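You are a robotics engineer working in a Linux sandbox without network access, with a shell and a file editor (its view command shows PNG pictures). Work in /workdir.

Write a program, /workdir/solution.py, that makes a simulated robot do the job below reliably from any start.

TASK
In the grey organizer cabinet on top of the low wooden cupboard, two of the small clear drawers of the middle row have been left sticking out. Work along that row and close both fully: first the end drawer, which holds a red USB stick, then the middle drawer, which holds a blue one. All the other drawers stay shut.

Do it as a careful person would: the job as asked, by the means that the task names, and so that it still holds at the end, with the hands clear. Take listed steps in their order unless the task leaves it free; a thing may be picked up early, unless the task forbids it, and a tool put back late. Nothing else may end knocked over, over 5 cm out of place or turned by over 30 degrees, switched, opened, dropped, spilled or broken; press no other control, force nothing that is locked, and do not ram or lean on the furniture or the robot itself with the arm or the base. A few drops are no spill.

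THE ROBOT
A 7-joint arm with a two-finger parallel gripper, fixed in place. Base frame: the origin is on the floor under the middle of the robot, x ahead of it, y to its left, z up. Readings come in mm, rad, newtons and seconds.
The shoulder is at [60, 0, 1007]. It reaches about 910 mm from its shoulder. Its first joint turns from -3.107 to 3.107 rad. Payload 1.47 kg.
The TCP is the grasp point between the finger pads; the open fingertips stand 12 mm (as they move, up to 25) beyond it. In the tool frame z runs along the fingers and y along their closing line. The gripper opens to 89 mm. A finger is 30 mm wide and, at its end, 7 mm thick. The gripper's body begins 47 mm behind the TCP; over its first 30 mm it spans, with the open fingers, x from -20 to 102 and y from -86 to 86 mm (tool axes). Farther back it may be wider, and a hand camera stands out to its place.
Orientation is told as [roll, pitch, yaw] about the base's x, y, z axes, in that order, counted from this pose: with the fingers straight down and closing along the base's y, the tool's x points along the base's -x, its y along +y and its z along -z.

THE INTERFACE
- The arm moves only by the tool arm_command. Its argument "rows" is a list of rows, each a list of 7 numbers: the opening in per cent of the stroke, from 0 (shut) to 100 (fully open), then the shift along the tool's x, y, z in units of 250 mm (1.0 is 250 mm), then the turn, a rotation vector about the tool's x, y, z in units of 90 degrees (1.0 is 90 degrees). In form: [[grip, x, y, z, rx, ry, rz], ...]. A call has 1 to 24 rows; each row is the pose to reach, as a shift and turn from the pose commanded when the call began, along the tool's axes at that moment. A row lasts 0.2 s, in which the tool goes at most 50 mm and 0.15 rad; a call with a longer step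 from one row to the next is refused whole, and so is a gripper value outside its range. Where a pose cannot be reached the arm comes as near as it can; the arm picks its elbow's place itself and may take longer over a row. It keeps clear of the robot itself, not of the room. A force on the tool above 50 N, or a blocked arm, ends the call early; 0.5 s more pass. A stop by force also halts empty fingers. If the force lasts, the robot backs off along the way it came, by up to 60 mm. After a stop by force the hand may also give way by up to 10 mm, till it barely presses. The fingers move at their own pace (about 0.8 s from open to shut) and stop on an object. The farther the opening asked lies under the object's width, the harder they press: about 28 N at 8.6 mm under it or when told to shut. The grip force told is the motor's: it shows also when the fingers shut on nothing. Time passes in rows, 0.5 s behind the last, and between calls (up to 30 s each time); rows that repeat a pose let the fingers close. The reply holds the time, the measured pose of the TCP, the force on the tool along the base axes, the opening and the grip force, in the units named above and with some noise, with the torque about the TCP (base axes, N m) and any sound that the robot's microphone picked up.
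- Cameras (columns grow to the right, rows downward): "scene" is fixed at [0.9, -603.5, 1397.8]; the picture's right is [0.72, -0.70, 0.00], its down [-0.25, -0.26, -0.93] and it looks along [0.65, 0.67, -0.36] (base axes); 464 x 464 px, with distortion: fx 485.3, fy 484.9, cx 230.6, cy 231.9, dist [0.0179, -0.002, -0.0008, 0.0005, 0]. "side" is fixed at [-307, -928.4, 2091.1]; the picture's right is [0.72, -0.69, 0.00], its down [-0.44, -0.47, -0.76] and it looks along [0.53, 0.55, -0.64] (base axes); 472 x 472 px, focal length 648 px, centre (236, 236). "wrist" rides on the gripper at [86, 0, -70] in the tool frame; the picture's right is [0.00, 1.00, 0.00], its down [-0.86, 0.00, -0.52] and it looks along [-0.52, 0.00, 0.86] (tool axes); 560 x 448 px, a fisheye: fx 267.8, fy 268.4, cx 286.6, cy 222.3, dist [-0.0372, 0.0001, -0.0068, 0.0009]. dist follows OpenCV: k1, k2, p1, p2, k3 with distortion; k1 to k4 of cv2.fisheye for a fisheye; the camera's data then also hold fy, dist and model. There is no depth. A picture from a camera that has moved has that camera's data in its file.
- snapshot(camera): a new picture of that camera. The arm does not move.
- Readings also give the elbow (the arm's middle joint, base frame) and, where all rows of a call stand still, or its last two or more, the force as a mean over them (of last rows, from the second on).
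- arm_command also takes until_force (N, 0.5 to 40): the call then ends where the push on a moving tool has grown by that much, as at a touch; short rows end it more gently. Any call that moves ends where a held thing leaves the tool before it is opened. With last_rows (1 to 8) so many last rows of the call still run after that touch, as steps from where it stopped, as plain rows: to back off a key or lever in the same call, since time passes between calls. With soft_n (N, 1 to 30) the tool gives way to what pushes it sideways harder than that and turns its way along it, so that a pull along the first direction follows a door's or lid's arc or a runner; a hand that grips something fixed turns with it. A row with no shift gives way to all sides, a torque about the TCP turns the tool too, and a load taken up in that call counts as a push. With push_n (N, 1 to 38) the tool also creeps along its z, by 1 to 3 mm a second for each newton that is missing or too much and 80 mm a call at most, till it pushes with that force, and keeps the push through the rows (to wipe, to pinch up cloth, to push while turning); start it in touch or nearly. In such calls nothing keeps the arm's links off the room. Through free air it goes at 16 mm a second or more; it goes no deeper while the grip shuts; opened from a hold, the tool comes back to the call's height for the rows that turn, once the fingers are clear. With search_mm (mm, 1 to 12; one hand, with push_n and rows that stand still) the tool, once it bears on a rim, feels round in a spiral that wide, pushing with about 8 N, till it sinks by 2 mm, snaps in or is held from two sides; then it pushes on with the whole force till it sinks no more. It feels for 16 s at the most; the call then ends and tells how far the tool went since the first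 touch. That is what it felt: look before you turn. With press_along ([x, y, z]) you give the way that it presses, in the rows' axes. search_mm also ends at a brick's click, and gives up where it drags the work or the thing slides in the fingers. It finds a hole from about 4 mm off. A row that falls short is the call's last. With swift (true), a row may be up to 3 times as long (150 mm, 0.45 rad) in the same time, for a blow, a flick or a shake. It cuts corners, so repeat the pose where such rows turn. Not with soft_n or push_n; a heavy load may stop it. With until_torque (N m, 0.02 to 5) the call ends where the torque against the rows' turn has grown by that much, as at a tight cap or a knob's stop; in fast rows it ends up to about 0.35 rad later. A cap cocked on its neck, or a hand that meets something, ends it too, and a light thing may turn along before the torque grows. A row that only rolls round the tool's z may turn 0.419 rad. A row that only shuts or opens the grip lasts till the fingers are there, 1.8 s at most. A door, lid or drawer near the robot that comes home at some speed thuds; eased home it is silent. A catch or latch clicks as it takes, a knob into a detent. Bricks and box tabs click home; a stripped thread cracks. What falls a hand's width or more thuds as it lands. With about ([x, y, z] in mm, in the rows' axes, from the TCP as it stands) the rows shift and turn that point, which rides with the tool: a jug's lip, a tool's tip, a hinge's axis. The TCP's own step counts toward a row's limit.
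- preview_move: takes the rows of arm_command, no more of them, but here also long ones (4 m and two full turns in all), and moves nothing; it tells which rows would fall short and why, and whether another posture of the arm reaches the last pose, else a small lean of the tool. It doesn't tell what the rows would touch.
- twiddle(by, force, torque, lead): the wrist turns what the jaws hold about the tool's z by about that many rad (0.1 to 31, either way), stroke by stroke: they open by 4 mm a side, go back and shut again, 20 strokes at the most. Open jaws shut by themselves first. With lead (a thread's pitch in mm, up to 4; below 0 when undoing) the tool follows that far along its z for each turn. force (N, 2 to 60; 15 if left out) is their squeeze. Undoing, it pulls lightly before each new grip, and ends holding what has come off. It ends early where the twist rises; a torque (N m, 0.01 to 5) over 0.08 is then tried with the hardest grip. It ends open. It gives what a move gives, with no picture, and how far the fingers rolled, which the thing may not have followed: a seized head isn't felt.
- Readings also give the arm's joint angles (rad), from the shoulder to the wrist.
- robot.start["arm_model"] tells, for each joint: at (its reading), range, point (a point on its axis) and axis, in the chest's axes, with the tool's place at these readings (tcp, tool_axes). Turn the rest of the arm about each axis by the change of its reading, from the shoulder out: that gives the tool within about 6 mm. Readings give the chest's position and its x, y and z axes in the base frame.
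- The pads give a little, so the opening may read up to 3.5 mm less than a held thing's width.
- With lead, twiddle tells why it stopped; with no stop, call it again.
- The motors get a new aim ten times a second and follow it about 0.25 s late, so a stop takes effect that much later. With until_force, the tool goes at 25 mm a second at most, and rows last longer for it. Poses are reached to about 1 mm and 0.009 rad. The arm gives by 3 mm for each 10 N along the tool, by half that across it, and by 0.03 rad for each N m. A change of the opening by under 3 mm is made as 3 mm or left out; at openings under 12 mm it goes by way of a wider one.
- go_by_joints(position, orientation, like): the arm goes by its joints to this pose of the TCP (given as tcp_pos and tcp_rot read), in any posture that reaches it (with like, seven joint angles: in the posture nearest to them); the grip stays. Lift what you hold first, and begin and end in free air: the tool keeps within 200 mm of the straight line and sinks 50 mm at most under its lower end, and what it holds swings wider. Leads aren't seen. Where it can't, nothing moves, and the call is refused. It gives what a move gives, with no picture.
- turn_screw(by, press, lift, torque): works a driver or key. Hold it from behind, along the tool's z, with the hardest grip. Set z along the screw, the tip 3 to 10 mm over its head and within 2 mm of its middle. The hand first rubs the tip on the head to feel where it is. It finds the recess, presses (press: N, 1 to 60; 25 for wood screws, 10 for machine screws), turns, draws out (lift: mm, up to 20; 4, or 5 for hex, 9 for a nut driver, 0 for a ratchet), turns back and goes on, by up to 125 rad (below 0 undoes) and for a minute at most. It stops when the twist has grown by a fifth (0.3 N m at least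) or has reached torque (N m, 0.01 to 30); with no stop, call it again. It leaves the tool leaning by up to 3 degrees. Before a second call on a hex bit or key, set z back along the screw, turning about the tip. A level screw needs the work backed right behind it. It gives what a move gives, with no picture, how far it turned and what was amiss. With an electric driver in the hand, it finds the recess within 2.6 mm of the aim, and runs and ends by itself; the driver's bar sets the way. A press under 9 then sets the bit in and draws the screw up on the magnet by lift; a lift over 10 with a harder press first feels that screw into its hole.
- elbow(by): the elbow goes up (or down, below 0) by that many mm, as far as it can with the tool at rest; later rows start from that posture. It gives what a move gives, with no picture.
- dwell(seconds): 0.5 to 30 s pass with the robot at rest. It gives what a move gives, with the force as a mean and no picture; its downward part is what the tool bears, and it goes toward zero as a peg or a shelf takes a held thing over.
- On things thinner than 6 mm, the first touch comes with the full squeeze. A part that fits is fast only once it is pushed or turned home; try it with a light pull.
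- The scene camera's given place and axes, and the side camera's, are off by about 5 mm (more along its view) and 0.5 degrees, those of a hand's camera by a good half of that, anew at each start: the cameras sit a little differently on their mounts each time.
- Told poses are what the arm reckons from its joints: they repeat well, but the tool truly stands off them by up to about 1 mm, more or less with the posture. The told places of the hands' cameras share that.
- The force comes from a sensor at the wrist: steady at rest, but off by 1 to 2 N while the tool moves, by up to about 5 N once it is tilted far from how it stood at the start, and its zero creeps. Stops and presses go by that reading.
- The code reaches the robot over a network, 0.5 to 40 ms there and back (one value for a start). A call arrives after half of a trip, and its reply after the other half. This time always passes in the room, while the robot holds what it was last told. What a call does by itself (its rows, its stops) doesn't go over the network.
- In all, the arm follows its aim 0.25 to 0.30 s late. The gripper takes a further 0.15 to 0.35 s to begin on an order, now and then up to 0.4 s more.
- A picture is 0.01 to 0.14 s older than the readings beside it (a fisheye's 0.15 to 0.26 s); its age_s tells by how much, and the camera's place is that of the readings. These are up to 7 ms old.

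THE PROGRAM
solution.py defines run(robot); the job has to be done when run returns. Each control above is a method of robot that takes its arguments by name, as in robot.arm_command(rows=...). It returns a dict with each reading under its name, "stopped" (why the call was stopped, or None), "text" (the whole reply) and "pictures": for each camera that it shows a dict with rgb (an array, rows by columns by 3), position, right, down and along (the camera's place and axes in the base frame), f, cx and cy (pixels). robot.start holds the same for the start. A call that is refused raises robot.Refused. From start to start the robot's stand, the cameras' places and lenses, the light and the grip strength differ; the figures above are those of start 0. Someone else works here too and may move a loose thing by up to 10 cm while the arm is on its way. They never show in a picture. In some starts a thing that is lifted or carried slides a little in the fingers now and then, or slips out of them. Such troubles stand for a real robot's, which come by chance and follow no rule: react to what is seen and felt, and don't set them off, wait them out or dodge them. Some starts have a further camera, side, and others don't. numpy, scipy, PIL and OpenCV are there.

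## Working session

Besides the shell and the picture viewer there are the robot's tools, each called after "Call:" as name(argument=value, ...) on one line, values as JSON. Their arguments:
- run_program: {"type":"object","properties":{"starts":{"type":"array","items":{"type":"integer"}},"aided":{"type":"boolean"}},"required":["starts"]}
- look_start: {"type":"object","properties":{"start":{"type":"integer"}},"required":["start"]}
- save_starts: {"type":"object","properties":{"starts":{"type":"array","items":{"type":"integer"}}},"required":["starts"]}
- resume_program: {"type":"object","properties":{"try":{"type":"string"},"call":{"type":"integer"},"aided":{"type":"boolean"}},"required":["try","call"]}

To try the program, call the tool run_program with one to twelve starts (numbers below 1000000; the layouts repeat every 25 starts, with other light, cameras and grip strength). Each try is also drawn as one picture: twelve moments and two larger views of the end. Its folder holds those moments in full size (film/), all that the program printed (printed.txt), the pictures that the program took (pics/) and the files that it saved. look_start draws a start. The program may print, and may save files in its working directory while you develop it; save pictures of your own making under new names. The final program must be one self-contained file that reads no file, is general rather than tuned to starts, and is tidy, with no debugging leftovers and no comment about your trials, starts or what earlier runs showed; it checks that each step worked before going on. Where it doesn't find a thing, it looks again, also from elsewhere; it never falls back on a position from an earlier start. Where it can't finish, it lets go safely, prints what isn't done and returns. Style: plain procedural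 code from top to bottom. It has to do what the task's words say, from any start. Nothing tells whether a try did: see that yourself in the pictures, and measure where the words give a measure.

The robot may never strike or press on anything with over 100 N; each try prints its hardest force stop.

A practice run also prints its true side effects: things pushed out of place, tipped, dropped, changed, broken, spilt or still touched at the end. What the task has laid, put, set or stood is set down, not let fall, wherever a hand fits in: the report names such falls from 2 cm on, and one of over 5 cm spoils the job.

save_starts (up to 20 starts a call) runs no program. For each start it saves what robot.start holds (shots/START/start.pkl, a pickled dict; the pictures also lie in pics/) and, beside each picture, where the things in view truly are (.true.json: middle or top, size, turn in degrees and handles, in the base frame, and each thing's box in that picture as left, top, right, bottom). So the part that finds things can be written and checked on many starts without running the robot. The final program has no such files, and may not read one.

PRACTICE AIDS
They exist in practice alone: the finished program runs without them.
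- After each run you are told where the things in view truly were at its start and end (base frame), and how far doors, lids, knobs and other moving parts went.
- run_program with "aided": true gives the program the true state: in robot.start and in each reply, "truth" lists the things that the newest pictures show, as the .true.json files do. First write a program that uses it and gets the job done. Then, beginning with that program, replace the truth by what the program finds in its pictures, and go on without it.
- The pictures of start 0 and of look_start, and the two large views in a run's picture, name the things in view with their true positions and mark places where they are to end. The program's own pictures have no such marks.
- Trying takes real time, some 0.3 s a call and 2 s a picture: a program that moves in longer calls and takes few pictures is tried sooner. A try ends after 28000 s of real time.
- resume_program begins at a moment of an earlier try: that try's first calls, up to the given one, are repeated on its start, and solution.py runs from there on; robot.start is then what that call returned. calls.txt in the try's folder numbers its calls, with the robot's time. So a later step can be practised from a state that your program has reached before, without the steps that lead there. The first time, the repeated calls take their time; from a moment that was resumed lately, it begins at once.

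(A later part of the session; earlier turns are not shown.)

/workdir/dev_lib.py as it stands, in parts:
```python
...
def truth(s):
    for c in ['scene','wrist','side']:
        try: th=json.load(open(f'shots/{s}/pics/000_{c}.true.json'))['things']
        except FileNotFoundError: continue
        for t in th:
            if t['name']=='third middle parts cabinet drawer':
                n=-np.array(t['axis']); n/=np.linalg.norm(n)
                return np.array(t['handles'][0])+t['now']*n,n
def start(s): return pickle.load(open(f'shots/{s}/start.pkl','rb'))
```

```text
view 42.5 [432.8, 304.4, 1053.4] F [0.3, -0.8, 0.3] q [2.36, -0.744, -1.587, 2.827, -0.01, -1.258, -0.737] el [238.0, -102.9, 1222.0] None None
   off [ 0.7  0.3 -0.6]
```

```bash
cd /workdir; cat > vis.py <<'E'
import cv2
import numpy as np
from scipy.optimize import minimize

UP = np.array([0.0, 0.0, 1.0])
COLUMN = 109.5
ROW = 64.5
UPRIGHTS = np.array([-163.0, -54.7, 54.7, 163.0])
SHELVES = np.array([-161.0, -96.7, -32.2, 32.2, 96.7, 160.0])


def front_axes(heading):
    inward = np.array([np.cos(heading), np.sin(heading), 0.0])
    return inward, np.cross(inward, UP)


def camera_axes(picture):
    return np.array([picture["right"], picture["down"], picture["along"]], float)


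def project(picture, points):
    """Pixel columns and rows of points in the base frame; column -9 where out of view."""
    local = (points - np.asarray(picture["position"], points.dtype)) @ camera_axes(picture).T.astype(points.dtype)
    x, y, z = local[..., 0], local[..., 1], local[..., 2]
    k = [float(c) for c in picture.get("dist", [0] * 5)]
    off_axis = np.sqrt(x * x + y * y) + 1e-6
    angle = np.arctan2(off_axis, z)
    if picture.get("model") == "fisheye":
        a2 = angle * angle
        scale = angle * (1 + a2 * (k[0] + a2 * (k[1] + a2 * (k[2] + a2 * k[3])))) / off_axis
    else:
        z = np.maximum(z, 1.0)
        r2 = np.minimum((off_axis / z) ** 2, 4.0)
        scale = (1 + r2 * (k[0] + r2 * k[1])) / z
    columns = picture["f"] * scale * x + picture["cx"]
    rows = picture.get("fy", picture["f"]) * scale * y + picture["cy"]
    return np.where(angle < 1.2, columns, -9), rows


def sample(image, picture, points):
    columns, rows = project(picture, points)
    return cv2.remap(image, columns.astype(np.float32), rows.astype(np.float32), cv2.INTER_LINEAR)


def with_edges(picture):
    grey = np.log(picture["rgb"].astype(np.float32).mean(axis=2) + 20)
    grey = cv2.GaussianBlur(grey, (0, 0), 0.6)
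    gy, gx = np.gradient(grey)
    tensor = [cv2.GaussianBlur(g, (0, 0), 1.5) for g in (gx * gx, gx * gy, gy * gy)]
    rows, columns = np.indices(grey.shape)
    x = (columns - picture["cx"]) / picture["f"]
    y = (rows - picture["cy"]) / picture.get("fy", picture["f"])
    radius = np.hypot(x, y) + 1e-6
    z = radius / np.tan(radius) if picture.get("model") == "fisheye" else np.ones_like(x)
    points = np.asarray(picture["position"]) + 500 * np.dstack([x, y, z]) @ camera_axes(picture)
    return dict(picture, tensor=tensor, points=points)


def line_map(view, direction, full=0.03):
    (c0, r0), (c1, r1) = project(view, view["points"]), project(view, view["points"] + direction)
    angle = np.arctan2(r1 - r0, c1 - c0)
    cos, sin = np.cos(angle), np.sin(angle)
    xx, xy, yy = view["tensor"]
    along = np.maximum(xx * cos * cos + 2 * xy * cos * sin + yy * sin * sin, 0)
    across = np.maximum(xx + yy - along, 0)
    return np.clip((np.sqrt(across) - 1.5 * np.sqrt(along)) / full, 0, 1).astype(np.float32)


def bar_score(lines, offsets, length, cell):
    mean = cv2.blur(lines, (1, int(length / cell) | 1), borderType=cv2.BORDER_CONSTANT)
    shift = int(round(16 / cell))
    ridge = mean - 0.5 * (np.roll(mean, shift, 1) + np.roll(mean, -shift, 1))
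    return np.mean([np.roll(ridge, -int(round(o / cell)), 1) for o in offsets], axis=0)


def sweep(views, cell=5.4):
    across, heights = np.arange(-750, 750, cell), np.arange(620, 1380, cell)
    upright_maps = [line_map(v, UP) for v in views]
    out = []
    for heading in np.radians(np.arange(-88, 89, 4)):
        inward, right = front_axes(heading)
        shelf_maps = [line_map(v, right) for v in views]
        plane = (across[None, :, None] * right + heights[:, None, None] * UP).astype(np.float32)
        for distance in np.arange(400, 950, 12):
            points = plane + (distance * inward).astype(np.float32)
            S = []
            for v, um, sm in zip(views, upright_maps, shelf_maps):
                m = sample(np.dstack([um, sm]), v, points)
                s = bar_score(m[..., 0], UPRIGHTS, 5 * ROW, cell) + bar_score(m[..., 1].T, SHELVES, 3 * COLUMN, cell).T
                S.append(cv2.dilate(s / 2, np.ones((3, 3))))
            T = sum(S)
            i, j = np.unravel_index(T.argmax(), T.shape)
            out.append((T[i, j], heading, *points[i, j], *[s[i, j] for s in S]))
    return np.array(out)
E
cat > dev_t1.py <<'E'
from dev_lib import start,truth
from vis import *
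import sys,time
cv2.setNumThreads(1)
for s in map(int,sys.argv[2:]):
    P=start(s)['pictures']; H,n=truth(s); O=H+13.5*n; O[2]=984; yt=np.arctan2(n[1],n[0])
    cams=[with_edges(c) for k,c in P.items() if k in sys.argv[1]]
    t=time.time(); o=sweep(cams); b=o[o[:,0].argmax()]
    far=(np.linalg.norm(o[:,2:5]-O,axis=1)>45)|(abs(o[:,1]-yt)>0.25); f=o[far][o[far][:,0].argmax()]
    print(s,'score %.2f'%b[0],b[5:].round(2),'err',(b[2:5]-O).round(),'yaw %.0f'%np.degrees(b[1]-yt),'| false %.2f'%f[0],f[5:].round(2),(f[2:5]-O).round(),'%.0f'%np.degrees(f[1]-yt),'%.1fs'%(time.time()-t),flush=True)
E
export OMP_NUM_THREADS=1 OPENBLAS_NUM_THREADS=1; python3 dev_t1.py scene,wrist 0 1 3 8 13 24 > a.txt & python3 dev_t1.py scene,wrist 17 23 1018 1008 99996 19 >b.txt; wait; cat a.txt b.txt
```

```text
0 score 0.80 [0.6 0.2] err [-4.  6. -2.] yaw 0 | false 0.58 [0.44 0.14] [ 37.  30. -24.] 8 8.6s
1 score 1.05 [0.69 0.36] err [ 2. -2. -8.] yaw 3 | false 0.70 [0.5 0.2] [ 17.  47. -24.] 11 8.7s
3 score 0.73 [0.5  0.23] err [-4.  6.  3.] yaw 0 | false 0.57 [0.42 0.15] [ 34.  21. -24.] 4 8.8s
8 score 0.68 [0.51 0.18] err [-6.  2.  3.] yaw 0 | false 0.43 [0.35 0.08] [  32. -142.  -24.] -4 8.9s
13 score 1.11 [0.68 0.43] err [-2.  2. -8.] yaw 3 | false 0.80 [0.51 0.28] [ 14.  36. -24.] 3 9.3s
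24 score 0.96 [0.7  0.26] err [-1.  2. -2.] yaw 4 | false 0.61 [0.54 0.08] [ 38.  35. -18.] 8 9.1s
17 score 0.79 [0.52 0.27] err [-18.   2.   9.] yaw 0 | false 0.64 [0.37 0.27] [ -9. 115.  -8.] 4 9.0s
23 score 0.62 [0.45 0.17] err [-6. 12. -2.] yaw 0 | false 0.55 [0.36 0.19] [  18. -117.   -8.] 0 9.0s
1018 score 0.91 [0.52 0.39] err [-6.  7. 14.] yaw 0 | false 0.57 [0.45 0.12] [ 33.  26. -18.] 4 8.8s
1008 score 0.81 [0.58 0.23] err [-1. -3. -2.] yaw 4 | false 0.58 [0.54 0.04] [ 46.  11. -18.] 4 8.7s
99996 score 0.81 [0.6  0.22] err [-6.  2.  9.] yaw 0 | false 0.50 [ 0.51 -0.01] [ 40. -24. -13.] -4 8.9s
19 score 0.88 [0.47 0.42] err [-18.  -9.   9.] yaw 0 | false 0.61 [0.47 0.15] [ 33.  37. -18.] 4 8.8s
```

```bash
cd /workdir; export OMP_NUM_THREADS=1 OPENBLAS_NUM_THREADS=1; S=$(ls shots | sort -n | tr '\n' ' '); (python3 dev_t1.py scene,wrist $S > a.txt & python3 dev_t1.py scene,wrist,side $S >b.txt; wait) > /dev/null 2>&1 &
cat > dev_fine.py <<'E'
from vis import *
import pickle,glob,time
cv2.setNumThreads(1)
def fit_front(view, centre, heading):
    def bars(offsets, length):
        o, s, t = np.meshgrid(offsets, np.linspace(-length/2, length/2, 60), np.arange(-16, 17, 1.0), indexing='ij')
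        w = np.exp(-0.5*(t/5)**2); w = w - w.mean()
        return (o+t).reshape(-1,33), s.reshape(-1,33), (w/np.maximum(w,0).sum()).reshape(-1,33)
    uu, uv, uw = bars(UPRIGHTS, 5*ROW); sv, su, sw = bars(SHELVES, 3*COLUMN)
    um, sm = line_map(view, UP, FULL), line_map(view, front_axes(heading)[1], FULL)
    def cost(x):
        c, right = centre + x[:3], front_axes(heading + x[3]/160)[1]
        a = (sample(um, view, c + uu[...,None]*right + uv[...,None]*UP)*uw).sum()
        b = (sample(sm, view, c + su[...,None]*right + sv[...,None]*UP)*sw).sum()
        return -(a+b)/2
    r = minimize(cost, np.zeros(4), method='Nelder-Mead', options=dict(initial_simplex=np.vstack([np.zeros(4), 8*np.eye(4)]), xatol=0.1, fatol=1e-4))
    return centre + r.x[:3], heading + r.x[3]/160, -r.fun
rng=np.random.default_rng(0)
for FULL in (0.02,0.03,0.05):
  E=[]
  for f in sorted(glob.glob('runs/006_*/views.pkl')):
    d=pickle.load(open(f,'rb')); O,n=d['O'],d['n']; yt=np.arctan2(n[1],n[0]); right=np.cross(n,UP)
    line=f[9:-10]
    for p in d['shots'][::2]:
        c,h,s=fit_front(with_edges(p),O+rng.uniform(-4,4,3),yt+rng.uniform(-.03,.03))
        e=[(c-O)@n,(c-O)@right,(c-O)[2],np.degrees(h-yt),s]; E.append(e)
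        line+=' | '+' '.join('%5.2f'%v for v in e)
    if FULL==0.03: print(line)
  print(FULL,np.mean(E,0).round(2),np.std(E,0).round(2))
E
python3 dev_fine.py
```

```text
0.02 [-5.24 -0.77  2.95  0.13  0.45] [3.29 3.06 2.44 0.66 0.03]
start1 | -4.88 -0.38  6.28  0.20  0.43 | -3.45 -1.04  6.14 -0.08  0.51
start1008 | -9.99  2.43  3.78 -0.52  0.44 | -8.50  1.96  2.32  0.08  0.51
start13 |  0.33 -0.48 -0.25  0.32  0.45 |  1.56 -0.88 -0.65  0.51  0.53
start19 | -7.84  0.00  4.74  0.02  0.42 | -6.31 -0.53  4.02 -0.18  0.48
start2 | -1.48 -0.43 -1.41  1.03  0.42 |  0.12 -1.31 -2.69 -0.11  0.50
start24 | -5.67 -4.38  3.19  0.33  0.42 | -3.82 -4.78  2.55  0.14  0.50
start3 |  1.14  3.31  6.15 -0.71  0.44 |  0.80  3.48  5.77 -0.31  0.50
start31 | -4.92  4.47  3.93 -0.54  0.43 | -4.19  3.88  3.55 -0.78  0.48
start345679 | -3.60 -5.43  0.84 -1.90  0.45 | -6.42 -6.12  1.59  0.44  0.51
start58 | -5.19 -2.66  0.77  0.16  0.44 | -4.02 -2.77  0.30  0.57  0.51
start789013 | -1.36 -4.27  3.33  0.23  0.43 |  0.65 -4.68  2.81  0.46  0.49
start8 | -5.81  1.97  2.60 -0.03  0.43 | -4.62  1.50  2.22  0.14  0.50
0.03 [-3.64 -0.71  2.58 -0.02  0.47] [3.16 3.1  2.38 0.57 0.04]
0.05 [-1.67 -0.69  2.08  0.    0.47] [3.31 3.14 2.39 0.63 0.04]
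```

```bash
cd /workdir; cat > dev_col.py <<'E'
from vis import *
import pickle,glob
cv2.setNumThreads(1)
tiles=[]
for f in sorted(glob.glob('runs/006_*/views.pkl')):
    d=pickle.load(open(f,'rb')); O,n=d['O'],d['n']; right=np.cross(n,UP)
    line='%12s'%f[9:-10]; row=[]
    for p in d['shots']:
        u=np.arange(-160,160.); v=np.arange(150,-70,-1.)
        im=sample(p['rgb'],p,O+u[None,:,None]*right+v[:,None,None]*UP)
        L=np.log(cv2.GaussianBlur(im.astype(np.float32),(0,0),1.5)+15); L-=np.median(L,axis=(0,1))
        red=L[...,0]-np.maximum(L[...,1],L[...,2]); blue=L[...,2]-np.maximum(L[...,0],L[...,1])
        line+=' |'
        for col,m in ((-1,red),(-1,blue),(0,blue),(1,red)):
            c=m[np.ix_((v<30)&(v>-60),abs(u-col*COLUMN)<50)]
            line+=' %.2f'%np.sort(c.ravel())[-120]
        row.append(im[100:])
    tiles.append(np.vstack(row[::2])); print(line)
T=np.vstack([np.hstack(tiles[i:i+4]) for i in (0,4,8)])
cv2.imwrite('pics/cells.png',T[:,:,::-1])
E
python3 dev_col.py; wc -l a.txt b.txt
```

```text
      start1 | 0.03 0.01 0.23 0.43 | 0.03 0.01 0.20 0.03 | 0.02 0.01 0.01 0.04
   start1008 | 0.02 0.01 0.26 0.52 | 0.03 0.01 0.27 0.04 | 0.02 0.01 0.01 0.04
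     start13 | 0.02 0.01 0.24 0.40 | 0.02 0.01 0.23 0.03 | 0.02 0.01 0.01 0.04
     start19 | 0.02 0.01 0.24 0.48 | 0.02 0.01 0.24 0.03 | 0.02 0.01 0.01 0.03
      start2 | 0.02 0.01 0.24 0.40 | 0.02 0.01 0.24 0.03 | 0.03 0.01 0.01 0.03
     start24 | 0.02 0.01 0.24 0.37 | 0.02 0.01 0.24 0.03 | 0.02 0.01 0.01 0.04
      start3 | 0.03 0.01 0.20 0.39 | 0.03 0.01 0.19 0.04 | 0.03 0.01 0.01 0.04
     start31 | 0.02 0.01 0.25 0.42 | 0.02 0.01 0.25 0.03 | 0.02 0.01 0.01 0.03
 start345679 | 0.02 0.01 0.28 0.48 | 0.02 0.01 0.27 0.04 | 0.02 0.01 0.02 0.04
     start58 | 0.02 0.01 0.25 0.48 | 0.02 0.01 0.24 0.03 | 0.02 0.01 0.01 0.04
 start789013 | 0.01 0.01 0.22 0.42 | 0.02 0.01 0.23 0.03 | 0.02 0.01 0.01 0.03
      start8 | 0.02 0.01 0.25 0.48 | 0.03 0.01 0.26 0.03 | 0.02 0.01 0.01 0.04
  4 a.txt
  3 b.txt
  7 total
```

View /workdir/pics/cells.png

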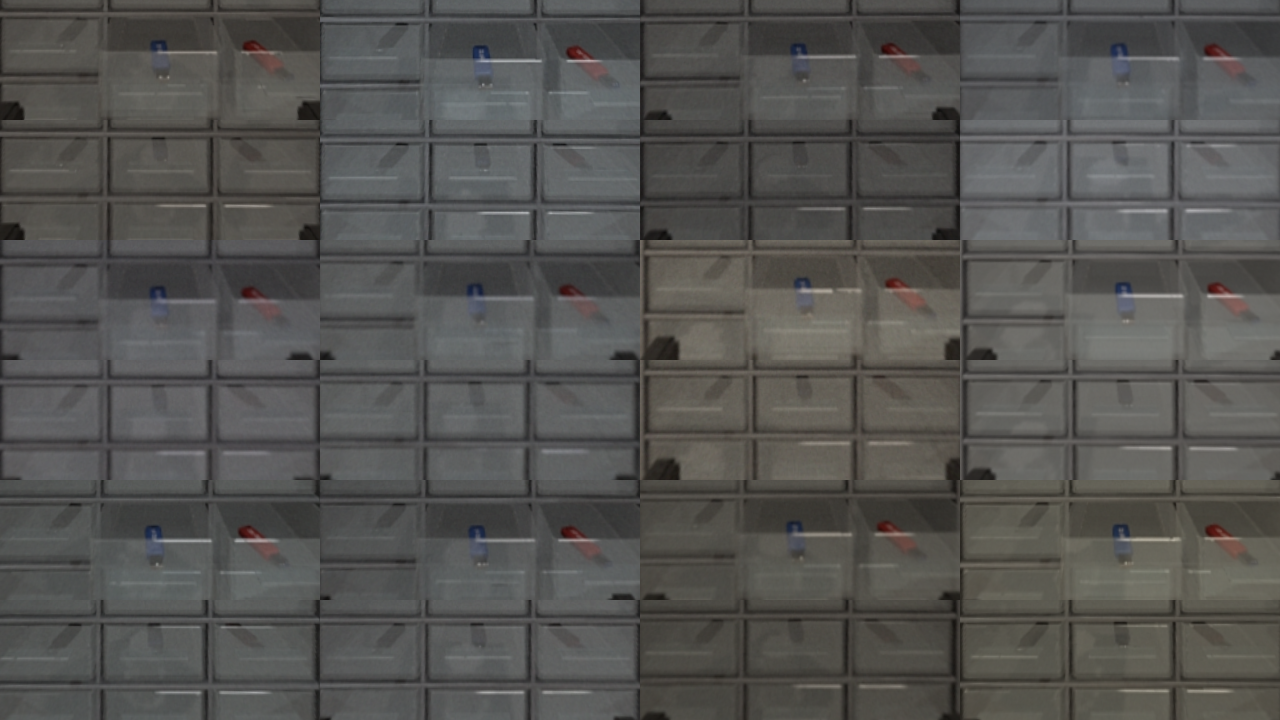

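```bash
cd /workdir; cat > dev_bar.py <<'E'
from vis import *
import pickle,glob
cv2.setNumThreads(1)
for f in sorted(glob.glob('runs/006_*/views.pkl')):
    d=pickle.load(open(f,'rb')); O,n=d['O'],d['n']; right=np.cross(n,UP)
    line='%12s'%f[9:-10]
    for p in d['shots']:
        line+=' |'
        for col in (-1,0,1):
            u=np.arange(-40,41.)+col*COLUMN; v=np.arange(-52,-12.)
            im=sample(p['rgb'],p,O+u[None,:,None]*right+v[:,None,None]*UP)
            prof=np.median(np.log(im.astype(np.float32).mean(2)+15),axis=1)
            line+=' %.2f'%(np.median(prof)-prof[8:-8].min())
    print(line)
E
python3 dev_bar.py; sleep 500; wc -l a.txt b.txt
```

```text
      start1 | 0.41 0.06 0.07 | 0.29 0.07 0.48 | 0.32 0.35 0.39
   start1008 | 0.43 0.05 0.02 | 0.39 0.05 0.52 | 0.47 0.33 0.35
     start13 | 0.42 0.02 0.04 | 0.38 0.02 0.36 | 0.33 0.24 0.33
     start19 | 0.31 0.05 0.03 | 0.35 0.06 0.24 | 0.28 0.32 0.18
      start2 | 0.32 0.04 0.02 | 0.41 0.03 0.38 | 0.38 0.33 0.34
     start24 | 0.34 0.03 0.02 | 0.31 0.04 0.40 | 0.36 0.34 0.40
      start3 | 0.31 0.06 0.07 | 0.32 0.06 0.30 | 0.32 0.32 0.26
     start31 | 0.38 0.03 0.03 | 0.32 0.03 0.34 | 0.42 0.34 0.35
 start345679 | 0.25 0.04 0.01 | 0.25 0.05 0.27 | 0.38 0.22 0.25
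     start58 | 0.34 0.04 0.01 | 0.39 0.06 0.36 | 0.40 0.34 0.32
 start789013 | 0.21 0.03 0.05 | 0.30 0.03 0.33 | 0.29 0.22 0.32
      start8 | 0.27 0.05 0.03 | 0.34 0.05 0.45 | 0.36 0.28 0.39
   65 a.txt
   52 b.txt
  117 total
```

```bash
cd /workdir; sleep 120; cat > dev_sum.py <<'E'
import re,sys,numpy as np
for f in sys.argv[1:]:
    R=[]
    for l in open(f):
        m=re.match(r'(\d+) score (\S+) \[(.*?)\] err \[(.*?)\] yaw (\S+) \| false (\S+) \[(.*?)\] \[(.*?)\]',l)
        e=np.array(m[4].split(),float); R.append((float(m[2]),np.linalg.norm(e),abs(float(m[5])),float(m[2])-float(m[6]),max(map(float,m[3].split()))))
        if R[-1][1]>25 or R[-1][3]<0.1 or R[-1][0]<0.65: print('  ',l.strip())
    print(f,len(R),'min',np.min(R,0).round(2),'max',np.max(R,0).round(2))
E
python3 dev_sum.py a.txt b.txt
```

```text
   23 score 0.62 [0.45 0.17] err [-6. 12. -2.] yaw 0 | false 0.55 [0.36 0.19] [  18. -117.   -8.] 0 8.1s
   1009 score 0.79 [0.42 0.37] err [ 11.   3. -72.] yaw 4 | false 0.79 [0.42 0.37] [ 11.   3. -72.] 4 8.8s
   1017 score 0.70 [0.55 0.15] err [ 18.  12. -13.] yaw 0 | false 0.53 [0.47 0.05] [ 33.  26. -24.] 4 8.3s
   456790 score 0.68 [0.58 0.11] err [-6.  2. -2.] yaw 0 | false 0.59 [0.48 0.12] [ 33.  37. -24.] 4 7.9s
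a.txt 65 min [0.62 3.   0.   0.   0.42] max [ 1.15 72.9   4.    0.5   0.7 ]
b.txt 65 min [0.91 3.   0.   0.14 0.43] max [ 1.58 22.05  4.    0.82  0.69]
```

```bash
cd /workdir; cat > solution.py <<'E'
"""Close the two drawers that stick out of the organizer cabinet's middle row.

The cabinet is found by the grid of bars on its front. Each drawer is pushed home by its
pull tab with the shut fingertips: first the end drawer with the red stick, then the middle
one. A "front" is the pair (middle of the cabinet's front face, heading into the cabinet).
Columns count -1, 0, 1 from left to right. Lengths are in mm, angles in rad, forces in N.
"""
import cv2
import numpy as np
from scipy.optimize import minimize
from scipy.spatial.transform import Rotation

UP = np.array([0.0, 0.0, 1.0])
FINGERS_DOWN = np.diag([-1.0, 1.0, -1.0])
OPEN, SHUT = 100, 0

# The cabinet's build, counted from the middle of its front face.
COLUMN_PITCH, ROW_PITCH = 109.5, 64.5
UPRIGHTS = np.array([-164.5, -54.7, 54.7, 164.5])
SHELVES = np.array([-161.0, -96.7, -32.2, 32.2, 96.7, 161.5])
TAB_HEIGHT = 5.0

# Where the TCP works, counted from the front face.
STAND_OFF = 185.0           # clear of a drawer that is fully out
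HOME_GAP = 45.0             # shut fingertips on the tab of a shut drawer
HOME_TOLERANCE = 14.0       # what the hand camera may misjudge that place by
SLOW_ZONE = 18.0
VANTAGES = [(0.0, 70.0), (-45.0, 85.0), (45.0, 100.0)]      # to the right, up
LOOKOUTS = [(0.0, 0.0, 80.0), (-30.0, 120.0, 80.0), (-30.0, -120.0, 80.0)]
PUSH_FORCES = [6.0, 12.0, 22.0, 36.0]
ATTEMPTS = 3

# How much of each cue counts as seen.
MIN_ROOM_SCORE = 0.5
MIN_CLOSE_SCORE = 0.3
MIN_COLOUR = 0.1
MIN_BAR_CONTRAST = 0.11


def front_axes(heading):
    """The directions into the cabinet and to its right."""
    inward = np.array([np.cos(heading), np.sin(heading), 0.0])
    return inward, np.cross(inward, UP)


def front_points(front, across, up):
    """Points of the front face in the base frame."""
    centre, heading = front
    return centre + across[..., None] * front_axes(heading)[1] + up[..., None] * UP


def camera_axes(picture):
    return np.array([picture["right"], picture["down"], picture["along"]], float)


def project(picture, points):
    """Pixel columns and rows of points; those far off the camera's axis fall outside."""
    offsets = points - np.asarray(picture["position"], points.dtype)
    x, y, z = np.moveaxis(offsets @ camera_axes(picture).T.astype(points.dtype), -1, 0)
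    k = [float(c) for c in picture.get("dist", [0, 0])]
    off_axis = np.sqrt(x * x + y * y) + 1e-6
    angle = np.arctan2(off_axis, z)
    if picture.get("model") == "fisheye":
        a2 = angle * angle
        scale = angle * (1 + a2 * (k[0] + a2 * (k[1] + a2 * (k[2] + a2 * k[3])))) / off_axis
    else:
        z = np.maximum(z, 1.0)
        r2 = np.minimum((off_axis / z) ** 2, 4.0)
        scale = (1 + r2 * (k[0] + r2 * k[1])) / z
    columns = picture["f"] * scale * x + picture["cx"]
    rows = picture.get("fy", picture["f"]) * scale * y + picture["cy"]
    return np.where(angle < 1.2, columns, -9), rows


def sample(image, picture, points):
    """What an image of the picture's shape holds at a 2-D array of points."""
    columns, rows = project(picture, points)
    return cv2.remap(image, columns.astype(np.float32), rows.astype(np.float32), cv2.INTER_LINEAR)


def make_view(picture):
    """The picture with its edge tensor and a point on each pixel's ray."""
    grey = np.log(picture["rgb"].astype(np.float32).mean(axis=2) + 20)
    gy, gx = np.gradient(cv2.GaussianBlur(grey, (0, 0), 0.6))
    tensor = [cv2.GaussianBlur(g, (0, 0), 1.5) for g in (gx * gx, gx * gy, gy * gy)]
    rows, columns = np.indices(grey.shape)
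    x = (columns - picture["cx"]) / picture["f"]
    y = (rows - picture["cy"]) / picture.get("fy", picture["f"])
    radius = np.hypot(x, y) + 1e-6
    z = radius / np.tan(radius) if picture.get("model") == "fisheye" else np.ones_like(x)
    points = np.asarray(picture["position"]) + 500 * np.dstack([x, y, z]) @ camera_axes(picture)
    return dict(picture, tensor=tensor, points=points)


def line_map(view, direction):
    """For each pixel, from 0 to 1, how clearly it shows an edge along a direction in the room."""
    c0, r0 = project(view, view["points"])
    c1, r1 = project(view, view["points"] + direction)
    angle = np.arctan2(r1 - r0, c1 - c0)
    cos, sin = np.cos(angle), np.sin(angle)
    xx, xy, yy = view["tensor"]
    along = np.maximum(xx * cos * cos + 2 * xy * cos * sin + yy * sin * sin, 0)
    across = np.maximum(xx + yy - along, 0)
    return np.clip((np.sqrt(across) - 1.5 * np.sqrt(along)) / 0.03, 0, 1).astype(np.float32)


def bar_score(lines, offsets, length, cell):
    """For each place of a flat line map, how well bars at these column offsets stand out."""
    mean = cv2.blur(lines, (1, int(length / cell) | 1), borderType=cv2.BORDER_CONSTANT)
    flank = int(round(16 / cell))
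    ridge = mean - (np.roll(mean, flank, 1) + np.roll(mean, -flank, 1)) / 2
    return np.mean([np.roll(ridge, -int(round(o / cell)), 1) for o in offsets], axis=0)


def search_front(views, origin, headings, depths, half_width, cell=5.4):
    """Try upright planes round the origin for the grid; the best front and its score."""
    across, up = np.meshgrid(np.arange(-half_width, half_width, cell), np.arange(-380, 380, cell))
    uprights = [line_map(view, UP) for view in views]
    best, best_score = None, -np.inf
    for heading in headings:
        inward, right = front_axes(heading)
        maps = [np.dstack([u, line_map(view, right)]) for u, view in zip(uprights, views)]
        plane = front_points((origin, heading), across, up).astype(np.float32)
        for depth in depths:
            points = plane + (depth * inward).astype(np.float32)
            total = 0
            for lines, view in zip(maps, views):
                flat = sample(lines, view, points)
                score = (bar_score(flat[..., 0], UPRIGHTS, 5 * ROW_PITCH, cell)
                         + bar_score(flat[..., 1].T, SHELVES, 3 * COLUMN_PITCH, cell).T) / 2
                total = total + cv2.dilate(score, np.ones((3, 3), np.uint8))
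            peak = np.unravel_index(total.argmax(), total.shape)
            if total[peak] > best_score:
                best, best_score = (points[peak].astype(float), heading), total[peak]
    return best, best_score


def fit_front(view, front):
    """Settle a nearly right front on the bars of a close view; the front and its score."""
    centre, heading = front
    band = np.arange(-16.0, 17.0)
    weights = np.exp(-0.5 * (band / 5) ** 2)
    weights -= weights.mean()
    weights /= weights[weights > 0].sum()
    upright_grid = np.meshgrid((UPRIGHTS[:, None] + band).ravel(), np.linspace(-160, 160, 60))
    shelf_grid = np.meshgrid((SHELVES[:, None] + band).ravel(), np.linspace(-160, 160, 60))[::-1]
    bars = [(line_map(view, UP), upright_grid), (line_map(view, front_axes(heading)[1]), shelf_grid)]

    def shifted(x):
        return centre + x[:3], heading + x[3] / 160

    def misfit(x):
        flats = [sample(lines, view, front_points(shifted(x), *grid)) for lines, grid in bars]
        return -np.mean([(flat.reshape(-1, band.size) @ weights).mean() for flat in flats])

    result = minimize(misfit, np.zeros(4), method="Nelder-Mead", options={
        "initial_simplex": np.vstack([np.zeros(4), 8 * np.eye(4)]), "xatol": 0.1, "fatol": 1e-4})
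    return shifted(result.x), -result.fun


def flat_colours(view, front, across, up):
    """A patch of the front face, seen square on, as logarithms of red, green and blue."""
    patch = sample(view["rgb"], view, front_points(front, *np.meshgrid(across, up)))
    return np.log(patch.astype(np.float32) + 15)


def stick_colour(view, front, column, colour):
    """How strongly a stick of this colour shows at a drawer; inside the cabinet it looks grey."""
    across = column * COLUMN_PITCH + np.arange(-50.0, 50.0)
    patch = cv2.GaussianBlur(flat_colours(view, front, across, np.arange(-60.0, 30.0)), (0, 0), 1.5)
    patch -= np.median(patch, axis=(0, 1))
    channel = {"red": 0, "blue": 2}[colour]
    excess = patch[..., channel] - np.delete(patch, channel, axis=2).max(axis=2)
    return np.sort(excess, axis=None)[-120]


def bar_contrast(view, front, column):
    """How dark the gap at the bar under a drawer shows; a drawer that is out hides it."""
    across = column * COLUMN_PITCH + np.arange(-40.0, 41.0)
    patch = flat_colours(view, front, across, np.arange(-20.0, 21.0) - ROW_PITCH / 2)
    profile = np.median(patch.mean(axis=2), axis=1)
    return np.median(profile) - profile[8:-8].min()


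def sticks_out(view, front, column, colour):
    return (stick_colour(view, front, column, colour) > MIN_COLOUR
            or bar_contrast(view, front, column) < MIN_BAR_CONTRAST)


def tool_pose(reading):
    """The TCP's position and the tool's axes as columns."""
    turn = Rotation.from_euler("xyz", reading["tcp_rot"]).as_matrix()
    return np.array(reading["tcp_pos"], float), turn @ FINGERS_DOWN


def level_axes(heading):
    """The tool's axes with the fingers level, pointing at the cabinet, and the camera on top."""
    inward, right = front_axes(heading)
    return np.column_stack([UP, right, inward])


def make_row(grip, shift, turn):
    return [grip, *(np.asarray(shift) / 250).tolist(), *(np.asarray(turn) / (np.pi / 2)).tolist()]


def set_grip(robot, grip):
    """Stand still while the fingers open or shut."""
    return robot.arm_command(rows=[make_row(grip, np.zeros(3), np.zeros(3))] * 3)


def move(robot, reading, position, axes, grip, step=25.0, **options):
    """Go straight to a pose in rows of at most one step; a stop ends the move."""
    while True:
        here, axes_here = tool_pose(reading)
        shift = axes_here.T @ (position - here)
        turn = Rotation.from_matrix(axes_here.T @ axes).as_rotvec()
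        count = int(np.ceil(max(np.linalg.norm(shift) / step, np.linalg.norm(turn) / 0.12, 1)))
        parts = np.arange(1, min(count, 24) + 1) / count
        reading = robot.arm_command(rows=[make_row(grip, shift * p, turn * p) for p in parts], **options)
        left = np.linalg.norm(position - tool_pose(reading)[0])
        if count <= 24 or reading["stopped"] or left > np.linalg.norm(shift) - step:
            return reading


def roll_camera_outward(robot, reading, heading):
    """Roll the hand on the spot, toward the middle of its last joint's range."""
    quaternion = Rotation.from_matrix(tool_pose(reading)[1].T @ level_axes(heading)).as_quat()
    roll = 2 * np.arctan2(quaternion[2], quaternion[3])
    last_joint = reading["joint angles"][6]
    roll -= 2 * np.pi * round((last_joint + roll) / (2 * np.pi))
    parts = np.arange(1, 17) / 16
    return robot.arm_command(rows=[make_row(OPEN, np.zeros(3), [0, 0, roll * p]) for p in parts])


def take_view(robot, camera):
    return make_view(robot.snapshot(camera=camera)["pictures"][camera])


def find_cabinet(robot):
    """Search the room within reach, looking again from elsewhere if need be; None if unseen."""
    reading = robot.start
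    start, start_axes = tool_pose(reading)
    raised_axes = Rotation.from_rotvec([0, -0.5, 0]).as_matrix() @ start_axes
    origin = np.array(reading["chest position"], float)
    views = [make_view(picture) for picture in reading["pictures"].values()]
    for lookout in [None, *LOOKOUTS]:
        if lookout is not None:
            reading = move(robot, reading, start + lookout, raised_axes, OPEN)
            reading = set_grip(robot, OPEN)
            views = [take_view(robot, camera) for camera in robot.start["pictures"]]
        headings = np.radians(np.arange(-88, 89, 4))
        front, score = search_front(views, origin, headings, np.arange(400, 950, 12), 750)
        if score > MIN_ROOM_SCORE:
            return reading, front
    return reading, None


def look_closely(robot, reading, front, vantage):
    """Measure the front with the hand camera; the view is None if it can't be made out."""
    for _ in range(ATTEMPTS):
        centre, heading = front
        inward, right = front_axes(heading)
        position = centre - STAND_OFF * inward + vantage[0] * right + vantage[1] * UP
        move(robot, reading, position, level_axes(heading), OPEN)
        reading = set_grip(robot, OPEN)
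        view = take_view(robot, "wrist")
        headings = heading + np.radians(np.arange(-12, 13, 3))
        seen, _ = search_front([view], centre, headings, np.arange(-60, 61, 6), 420)
        seen, score = fit_front(view, seen)
        if score < MIN_CLOSE_SCORE:
            break
        front = seen
        if np.linalg.norm(front[0] - centre) < 35:
            return reading, front, view
    return reading, front, None


def find_end_drawer(robot, reading, front):
    """The column of the end drawer that sticks out with the red stick; None if unseen."""
    for vantage in VANTAGES:
        reading, front, view = look_closely(robot, reading, front, vantage)
        if view is None:
            continue
        ends = [column for column in (-1, 1) if sticks_out(view, front, column, "red")]
        if ends:
            return reading, front, max(ends, key=lambda c: stick_colour(view, front, c, "red"))
    return reading, front, None


def push_home(robot, reading, front, column):
    """Ease a drawer in by its tab and back off again; tells whether it was felt to be home.

    It is home where a firmer push takes it no farther, at the place of a shut drawer,
    once its catch has clicked or the firmest push has been tried.
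    """
    centre, heading = front
    inward, right = front_axes(heading)
    axes = level_axes(heading)
    tab = centre + column * COLUMN_PITCH * right + TAB_HEIGHT * UP
    ready, home = tab - STAND_OFF * inward, tab - HOME_GAP * inward

    move(robot, reading, ready, axes, SHUT)
    reading = set_grip(robot, SHUT)
    if np.linalg.norm(np.cross(tool_pose(reading)[0] - ready, inward)) > 5:
        return reading, False

    reading = move(robot, reading, home - SLOW_ZONE * inward, axes, SHUT, 5.0, until_force=PUSH_FORCES[0])
    clicked = "click" in reading["text"]
    last_short, is_home = np.inf, False
    for force in PUSH_FORCES:
        reading = move(robot, reading, home + 16 * inward, axes, SHUT, 1.5, until_force=force)
        if not reading["stopped"]:
            break
        clicked = clicked or "click" in reading["text"]
        short = (home - tool_pose(reading)[0]) @ inward
        at_stop = abs(short) < HOME_TOLERANCE and abs(last_short - short) < 1.0
        is_home = at_stop and (clicked or force == PUSH_FORCES[-1])
        if is_home:
            break
        last_short = short
    return move(robot, reading, ready, axes, SHUT, 15.0), is_home


def close_drawer(robot, reading, front, column, colour):
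    """Push a drawer home till both touch and sight say that it is shut."""
    for _ in range(ATTEMPTS):
        reading, is_home = push_home(robot, reading, front, column)
        for vantage in VANTAGES:
            reading, front, view = look_closely(robot, reading, front, vantage)
            if view is not None:
                break
        if view is None:
            break
        if is_home and not sticks_out(view, front, column, colour):
            return reading, front, True
    return reading, front, False


def close_both(robot, to_do):
    """Close the drawers in their order, striking each off the list once it is shut."""
    reading, front = find_cabinet(robot)
    if front is None:
        print("The cabinet was not found.")
        return
    reading = roll_camera_outward(robot, reading, front[1])
    reading, front, end = find_end_drawer(robot, reading, front)
    if end is None:
        print("The end drawer with the red stick was not found.")
        return
    for column, colour in ((end, "red"), (0, "blue")):
        reading, front, shut = close_drawer(robot, reading, front, column, colour)
        if not shut:
            return
        print(f"Shut: {to_do.pop(0)}.")


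def run(robot):
    to_do = ["the end drawer with the red stick", "the middle drawer with the blue stick"]
    try:
        close_both(robot, to_do)
    except robot.Refused as refusal:
        print(f"A call was refused: {refusal}")
        robot.arm_command(rows=[make_row(SHUT, [0, 0, -10 * n], np.zeros(3)) for n in range(1, 7)])
    for drawer in to_do:
        print(f"Not done: closing {drawer}.")
E
cat > dev_eval.py <<'E'
"""Offline check of the close-view measurements in the pictures of finished runs."""
import sys,glob,json,numpy as np,cv2,os
import solution as S
cv2.setNumThreads(1)
STANDS=[(np.array([655.5,-190,984.]),0.),(np.array([705.5,-40,984.]),0.),(np.array([562.6,434.7,984.]),np.pi/4)]
def load(p):
    d=json.load(open(p[:-4]+'.json')); d['rgb']=cv2.imread(p)[:,:,::-1].copy(); return d
rows=[]
for run in sorted(sum([glob.glob(a) for a in sys.argv[1:]],[])):
    ps=sorted(glob.glob(run+'/pics/*_wrist.png'))[1:]
    line='%-18s'%os.path.basename(run)
    for i,p in enumerate(ps):
        v=S.make_view(load(p))
        O,h=min(STANDS,key=lambda s:np.linalg.norm(s[0]-255*S.front_axes(s[1])[0]+156*S.UP-v['position']))
        f,_=S.search_front([v],O,h+np.radians(np.arange(-12,13,3)),np.arange(-60,61,6),420); f,sc=S.fit_front(v,f)
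        n,r=S.front_axes(h); e=f[0]-O
        m=[S.stick_colour(v,f,-1,'red'),S.stick_colour(v,f,0,'blue'),S.stick_colour(v,f,1,'red')]+[S.bar_contrast(v,f,c) for c in (-1,0,1)]
        if len(ps)==3: rows.append([i,e@n,e@r,e[2],np.degrees(f[1]-h),sc]+m)
    if len(ps)!=3: print(line,'has',len(ps),'close views')
R=np.array(rows); np.set_printoptions(linewidth=200,suppress=True,precision=2)
print('view depth right up yaw score | redL blue redR | barL barM barR   n=',len(R)//3)
for i in range(3):
    A=R[R[:,0]==i][:,1:]; print(i,'mean',A.mean(0)); print(i,'min ',A.min(0)); print(i,'max ',A.max(0))
E
OMP_NUM_THREADS=1 python3 dev_eval.py 'runs/006_*'
```

```text
view depth right up yaw score | redL blue redR | barL barM barR   n= 12
0 mean [-3.07 -0.48  2.22  0.09  0.44  0.03  0.23  0.42  0.33  0.05  0.04]
0 min  [-8.45 -5.57 -2.53 -0.72  0.42  0.02  0.21  0.35  0.21  0.02  0.02]
0 max  [2.6  4.47 6.12 1.22 0.46 0.04 0.26 0.49 0.42 0.07 0.06]
1 mean [-2.76 -0.72  2.04  0.24  0.47  0.03  0.23  0.03  0.34  0.05  0.37]
1 min  [-8.39 -5.99 -2.95 -0.33  0.45  0.02  0.2   0.02  0.25  0.02  0.24]
1 max  [3.28 4.38 5.94 0.72 0.49 0.04 0.25 0.04 0.42 0.08 0.49]
2 mean [-2.02 -1.09  1.8   0.07  0.51  0.03  0.01  0.03  0.36  0.3   0.32]
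2 min  [-7.28 -6.38 -3.31 -0.59  0.49  0.02  0.01  0.03  0.27  0.21  0.18]
2 max  [2.48 3.96 5.85 0.57 0.54 0.04 0.01 0.04 0.45 0.35 0.4 ]
```

Call:
run_program(starts=[1009,23,1018])

```text
start 1009: the program ran to its end; ended at 64 s after 24 calls; force stops 0; side effects: none; picture: runs/007_start1009/film.png
truly, at the start (base frame, mm): third right parts cabinet drawer middle [680.0, -300.0, 973.0], slid to 50.0 (shut 0.0, open 133.0); third middle parts cabinet drawer middle [680.0, -190.0, 973.0], slid to 50.0 (shut 0.0, open 133.0)
truly, at the end (base frame, mm): third right parts cabinet drawer middle [730.0, -300.0, 973.0], slid to -0.0 (shut 0.0, open 133.0); third middle parts cabinet drawer middle [730.0, -190.0, 973.0], slid to -0.0 (shut 0.0, open 133.0); 1 GB memory module middle [721.0, -190.0, 1026.0], turned -179.0 degrees; second middle parts cabinet drawer middle [730.0, -190.0, 1038.0], slid to 0.0 (shut 0.0, open 133.0); top middle parts cabinet drawer middle [730.0, -190.0, 1102.0], slid to 0.0 (shut 0.0, open 133.0); usb stick middle [716.0, -190.0, 965.0], turned -175.0 degrees; 2 GB memory module middle [721.0, -81.0, 1026.0], turned 177.0 degrees; 16 GB memory module middle [721.0, -300.0, 1026.0], turned -175.0 degrees; second left parts cabinet drawer middle [730.0, -81.0, 1038.0], slid to 0.0 (shut 0.0, open 133.0); usb stick middle [711.0, -81.0, 965.0], turned 170.0 degrees; second right parts cabinet drawer middle [730.0, -300.0, 1038.0], slid to 0.0 (shut 0.0, open 133.0); top left parts cabinet drawer middle [730.0, -81.0, 1102.0], slid to 0.0 (shut 0.0, open 133.0); top right parts cabinet drawer middle [730.0, -300.0, 1102.0], slid to 0.0 (shut 0.0, open 133.0); usb stick middle [719.0, -300.0, 965.0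], turned -160.0 degrees; third left parts cabinet drawer middle [730.0, -81.0, 973.0], slid to 0.0 (shut 0.0, open 133.0); fourth middle parts cabinet drawer middle [730.0, -190.0, 909.0], slid to 0.0 (shut 0.0, open 133.0)
truly, parts that move: third right parts cabinet drawer slides from 0 (shut) to 133 (open) mm: 50 at the start, -0 to 50 on the way, -0 at the end; third middle parts cabinet drawer slides from 0 (shut) to 133 (open) mm: 50 at the start, -0 to 50 on the way, -0 at the end; second middle parts cabinet drawer slides from 0 (shut) to 133 (open) mm: 0 at the start, 0 to 0 on the way, 0 at the end; top middle parts cabinet drawer slides from 0 (shut) to 133 (open) mm: 0 at the start, 0 to 0 on the way, 0 at the end; second left parts cabinet drawer slides from 0 (shut) to 133 (open) mm: 0 at the start, 0 to 0 on the way, 0 at the end; second right parts cabinet drawer slides from 0 (shut) to 133 (open) mm: 0 at the start, 0 to 0 on the way, 0 at the end; top left parts cabinet drawer slides from 0 (shut) to 133 (open) mm: 0 at the start, 0 to 0 on the way, 0 at the end; top right parts cabinet drawer slides from 0 (shut) to 133 (open) mm: 0 at the start, 0 to 0 on the way, 0 at the end
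Shut: the end drawer with the red stick.
Shut: the middle drawer with the blue stick.

start 23: the program ran to its end; ended at 63 s after 24 calls; force stops 0; side effects: none; picture: runs/007_start23/film.png
truly, at the start (base frame, mm): third right parts cabinet drawer middle [730.0, -150.0, 973.0], slid to 50.0 (shut 0.0, open 133.0); third middle parts cabinet drawer middle [730.0, -40.0, 973.0], slid to 50.0 (shut 0.0, open 133.0); pen middle [590.0, -480.0, 825.0], turned -172.0 degrees; notebook middle [640.0, -360.0, 826.0], turned -84.0 degrees
truly, at the end (base frame, mm): third right parts cabinet drawer middle [780.0, -150.0, 973.0], slid to 0.0 (shut 0.0, open 133.0); third middle parts cabinet drawer middle [780.0, -40.0, 973.0], slid to -0.0 (shut 0.0, open 133.0); 1 GB memory module middle [771.0, -40.0, 1026.0], turned -179.0 degrees; second middle parts cabinet drawer middle [780.0, -40.0, 1038.0], slid to 0.0 (shut 0.0, open 133.0); top middle parts cabinet drawer middle [780.0, -40.0, 1102.0], slid to 0.0 (shut 0.0, open 133.0); usb stick middle [763.0, -40.0, 965.0], turned -175.0 degrees; 2 GB memory module middle [772.0, 69.0, 1026.0], turned 177.0 degrees; 16 GB memory module middle [771.0, -150.0, 1026.0], turned -175.0 degrees; second left parts cabinet drawer middle [780.0, 69.0, 1038.0], slid to 0.0 (shut 0.0, open 133.0); second right parts cabinet drawer middle [780.0, -150.0, 1038.0], slid to 0.0 (shut 0.0, open 133.0); usb stick middle [762.0, 69.0, 965.0], turned 170.0 degrees; top left parts cabinet drawer middle [780.0, 69.0, 1102.0], slid to 0.0 (shut 0.0, open 133.0); top right parts cabinet drawer middle [780.0, -150.0, 1102.0], slid to 0.0 (shut 0.0, open 133.0); usb stick middle [769.0, -150.0, 965.0],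 turned -160.0 degrees; third left parts cabinet drawer middle [780.0, 69.0, 973.0], slid to 0.0 (shut 0.0, open 133.0); fourth middle parts cabinet drawer middle [780.0, -40.0, 909.0], slid to 0.0 (shut 0.0, open 133.0)
truly, parts that move: third right parts cabinet drawer slides from 0 (shut) to 133 (open) mm: 50 at the start, -0 to 50 on the way, 0 at the end; third middle parts cabinet drawer slides from 0 (shut) to 133 (open) mm: 50 at the start, -0 to 50 on the way, -0 at the end; second middle parts cabinet drawer slides from 0 (shut) to 133 (open) mm: 0 at the start, 0 to 0 on the way, 0 at the end; top middle parts cabinet drawer slides from 0 (shut) to 133 (open) mm: 0 at the start, 0 to 0 on the way, 0 at the end; second left parts cabinet drawer slides from 0 (shut) to 133 (open) mm: 0 at the start, 0 to 0 on the way, 0 at the end; top left parts cabinet drawer slides from 0 (shut) to 133 (open) mm: 0 at the start, 0 to 0 on the way, 0 at the end; second right parts cabinet drawer slides from 0 (shut) to 133 (open) mm: 0 at the start, 0 to 0 on the way, 0 at the end; top right parts cabinet drawer slides from 0 (shut) to 133 (open) mm: 0 at the start, 0 to 0 on the way, 0 at the end
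Shut: the end drawer with the red stick.
Shut: the middle drawer with the blue stick.

start 1018: the program ran to its end; ended at 59 s after 24 calls; force stops 0; side effects: none; picture: runs/007_start1018/film.png
truly, at the start (base frame, mm): third right parts cabinet drawer middle [730.0, -150.0, 973.0], slid to 50.0 (shut 0.0, open 133.0); third middle parts cabinet drawer middle [730.0, -40.0, 973.0], slid to 50.0 (shut 0.0, open 133.0); usb stick middle [711.0, -40.0, 965.0], turned -175.0 degrees; top middle parts cabinet drawer middle [780.0, -40.0, 1102.0], slid to 0.0 (shut 0.0, open 133.0); top left parts cabinet drawer middle [780.0, 69.0, 1102.0], slid to 0.0 (shut 0.0, open 133.0)
truly, at the end (base frame, mm): third right parts cabinet drawer middle [780.0, -150.0, 973.0], slid to -0.0 (shut 0.0, open 133.0); third middle parts cabinet drawer middle [780.0, -40.0, 973.0], slid to 0.0 (shut 0.0, open 133.0); 1 GB memory module middle [771.0, -40.0, 1026.0], turned -179.0 degrees; second middle parts cabinet drawer middle [780.0, -40.0, 1038.0], slid to 0.0 (shut 0.0, open 133.0); top middle parts cabinet drawer middle [780.0, -40.0, 1102.0], slid to 0.0 (shut 0.0, open 133.0); usb stick middle [768.0, -40.0, 965.0], turned -175.0 degrees; 16 GB memory module middle [771.0, -150.0, 1026.0], turned -175.0 degrees; 2 GB memory module middle [772.0, 69.0, 1026.0], turned 177.0 degrees; second right parts cabinet drawer middle [780.0, -150.0, 1038.0], slid to 0.0 (shut 0.0, open 133.0); top right parts cabinet drawer middle [780.0, -150.0, 1102.0], slid to 0.0 (shut 0.0, open 133.0); usb stick middle [763.0, -150.0, 965.0], turned -160.0 degrees; second left parts cabinet drawer middle [780.0, 69.0, 1038.0], slid to 0.0 (shut 0.0, open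 133.0); usb stick middle [762.0, 69.0, 965.0], turned 170.0 degrees; top left parts cabinet drawer middle [780.0, 69.0, 1102.0], slid to 0.0 (shut 0.0, open 133.0); third left parts cabinet drawer middle [780.0, 69.0, 973.0], slid to 0.0 (shut 0.0, open 133.0); fourth middle parts cabinet drawer middle [780.0, -40.0, 909.0], slid to 0.0 (shut 0.0, open 133.0)
truly, parts that move: third right parts cabinet drawer slides from 0 (shut) to 133 (open) mm: 50 at the start, -0 to 50 on the way, -0 at the end; third middle parts cabinet drawer slides from 0 (shut) to 133 (open) mm: 50 at the start, -0 to 50 on the way, 0 at the end; top middle parts cabinet drawer slides from 0 (shut) to 133 (open) mm: 0 at the start, 0 to 0 on the way, 0 at the end; top left parts cabinet drawer slides from 0 (shut) to 133 (open) mm: 0 at the start, 0 to 0 on the way, 0 at the end; second middle parts cabinet drawer slides from 0 (shut) to 133 (open) mm: 0 at the start, 0 to 0 on the way, 0 at the end; second left parts cabinet drawer slides from 0 (shut) to 133 (open) mm: 0 at the start, 0 to 0 on the way, 0 at the end; second right parts cabinet drawer slides from 0 (shut) to 133 (open) mm: 0 at the start, 0 to 0 on the way, 0 at the end; top right parts cabinet drawer slides from 0 (shut) to 133 (open) mm: 0 at the start, 0 to 0 on the way, 0 at the end
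Shut: the end drawer with the red stick.
Shut: the middle drawer with the blue stick.
```

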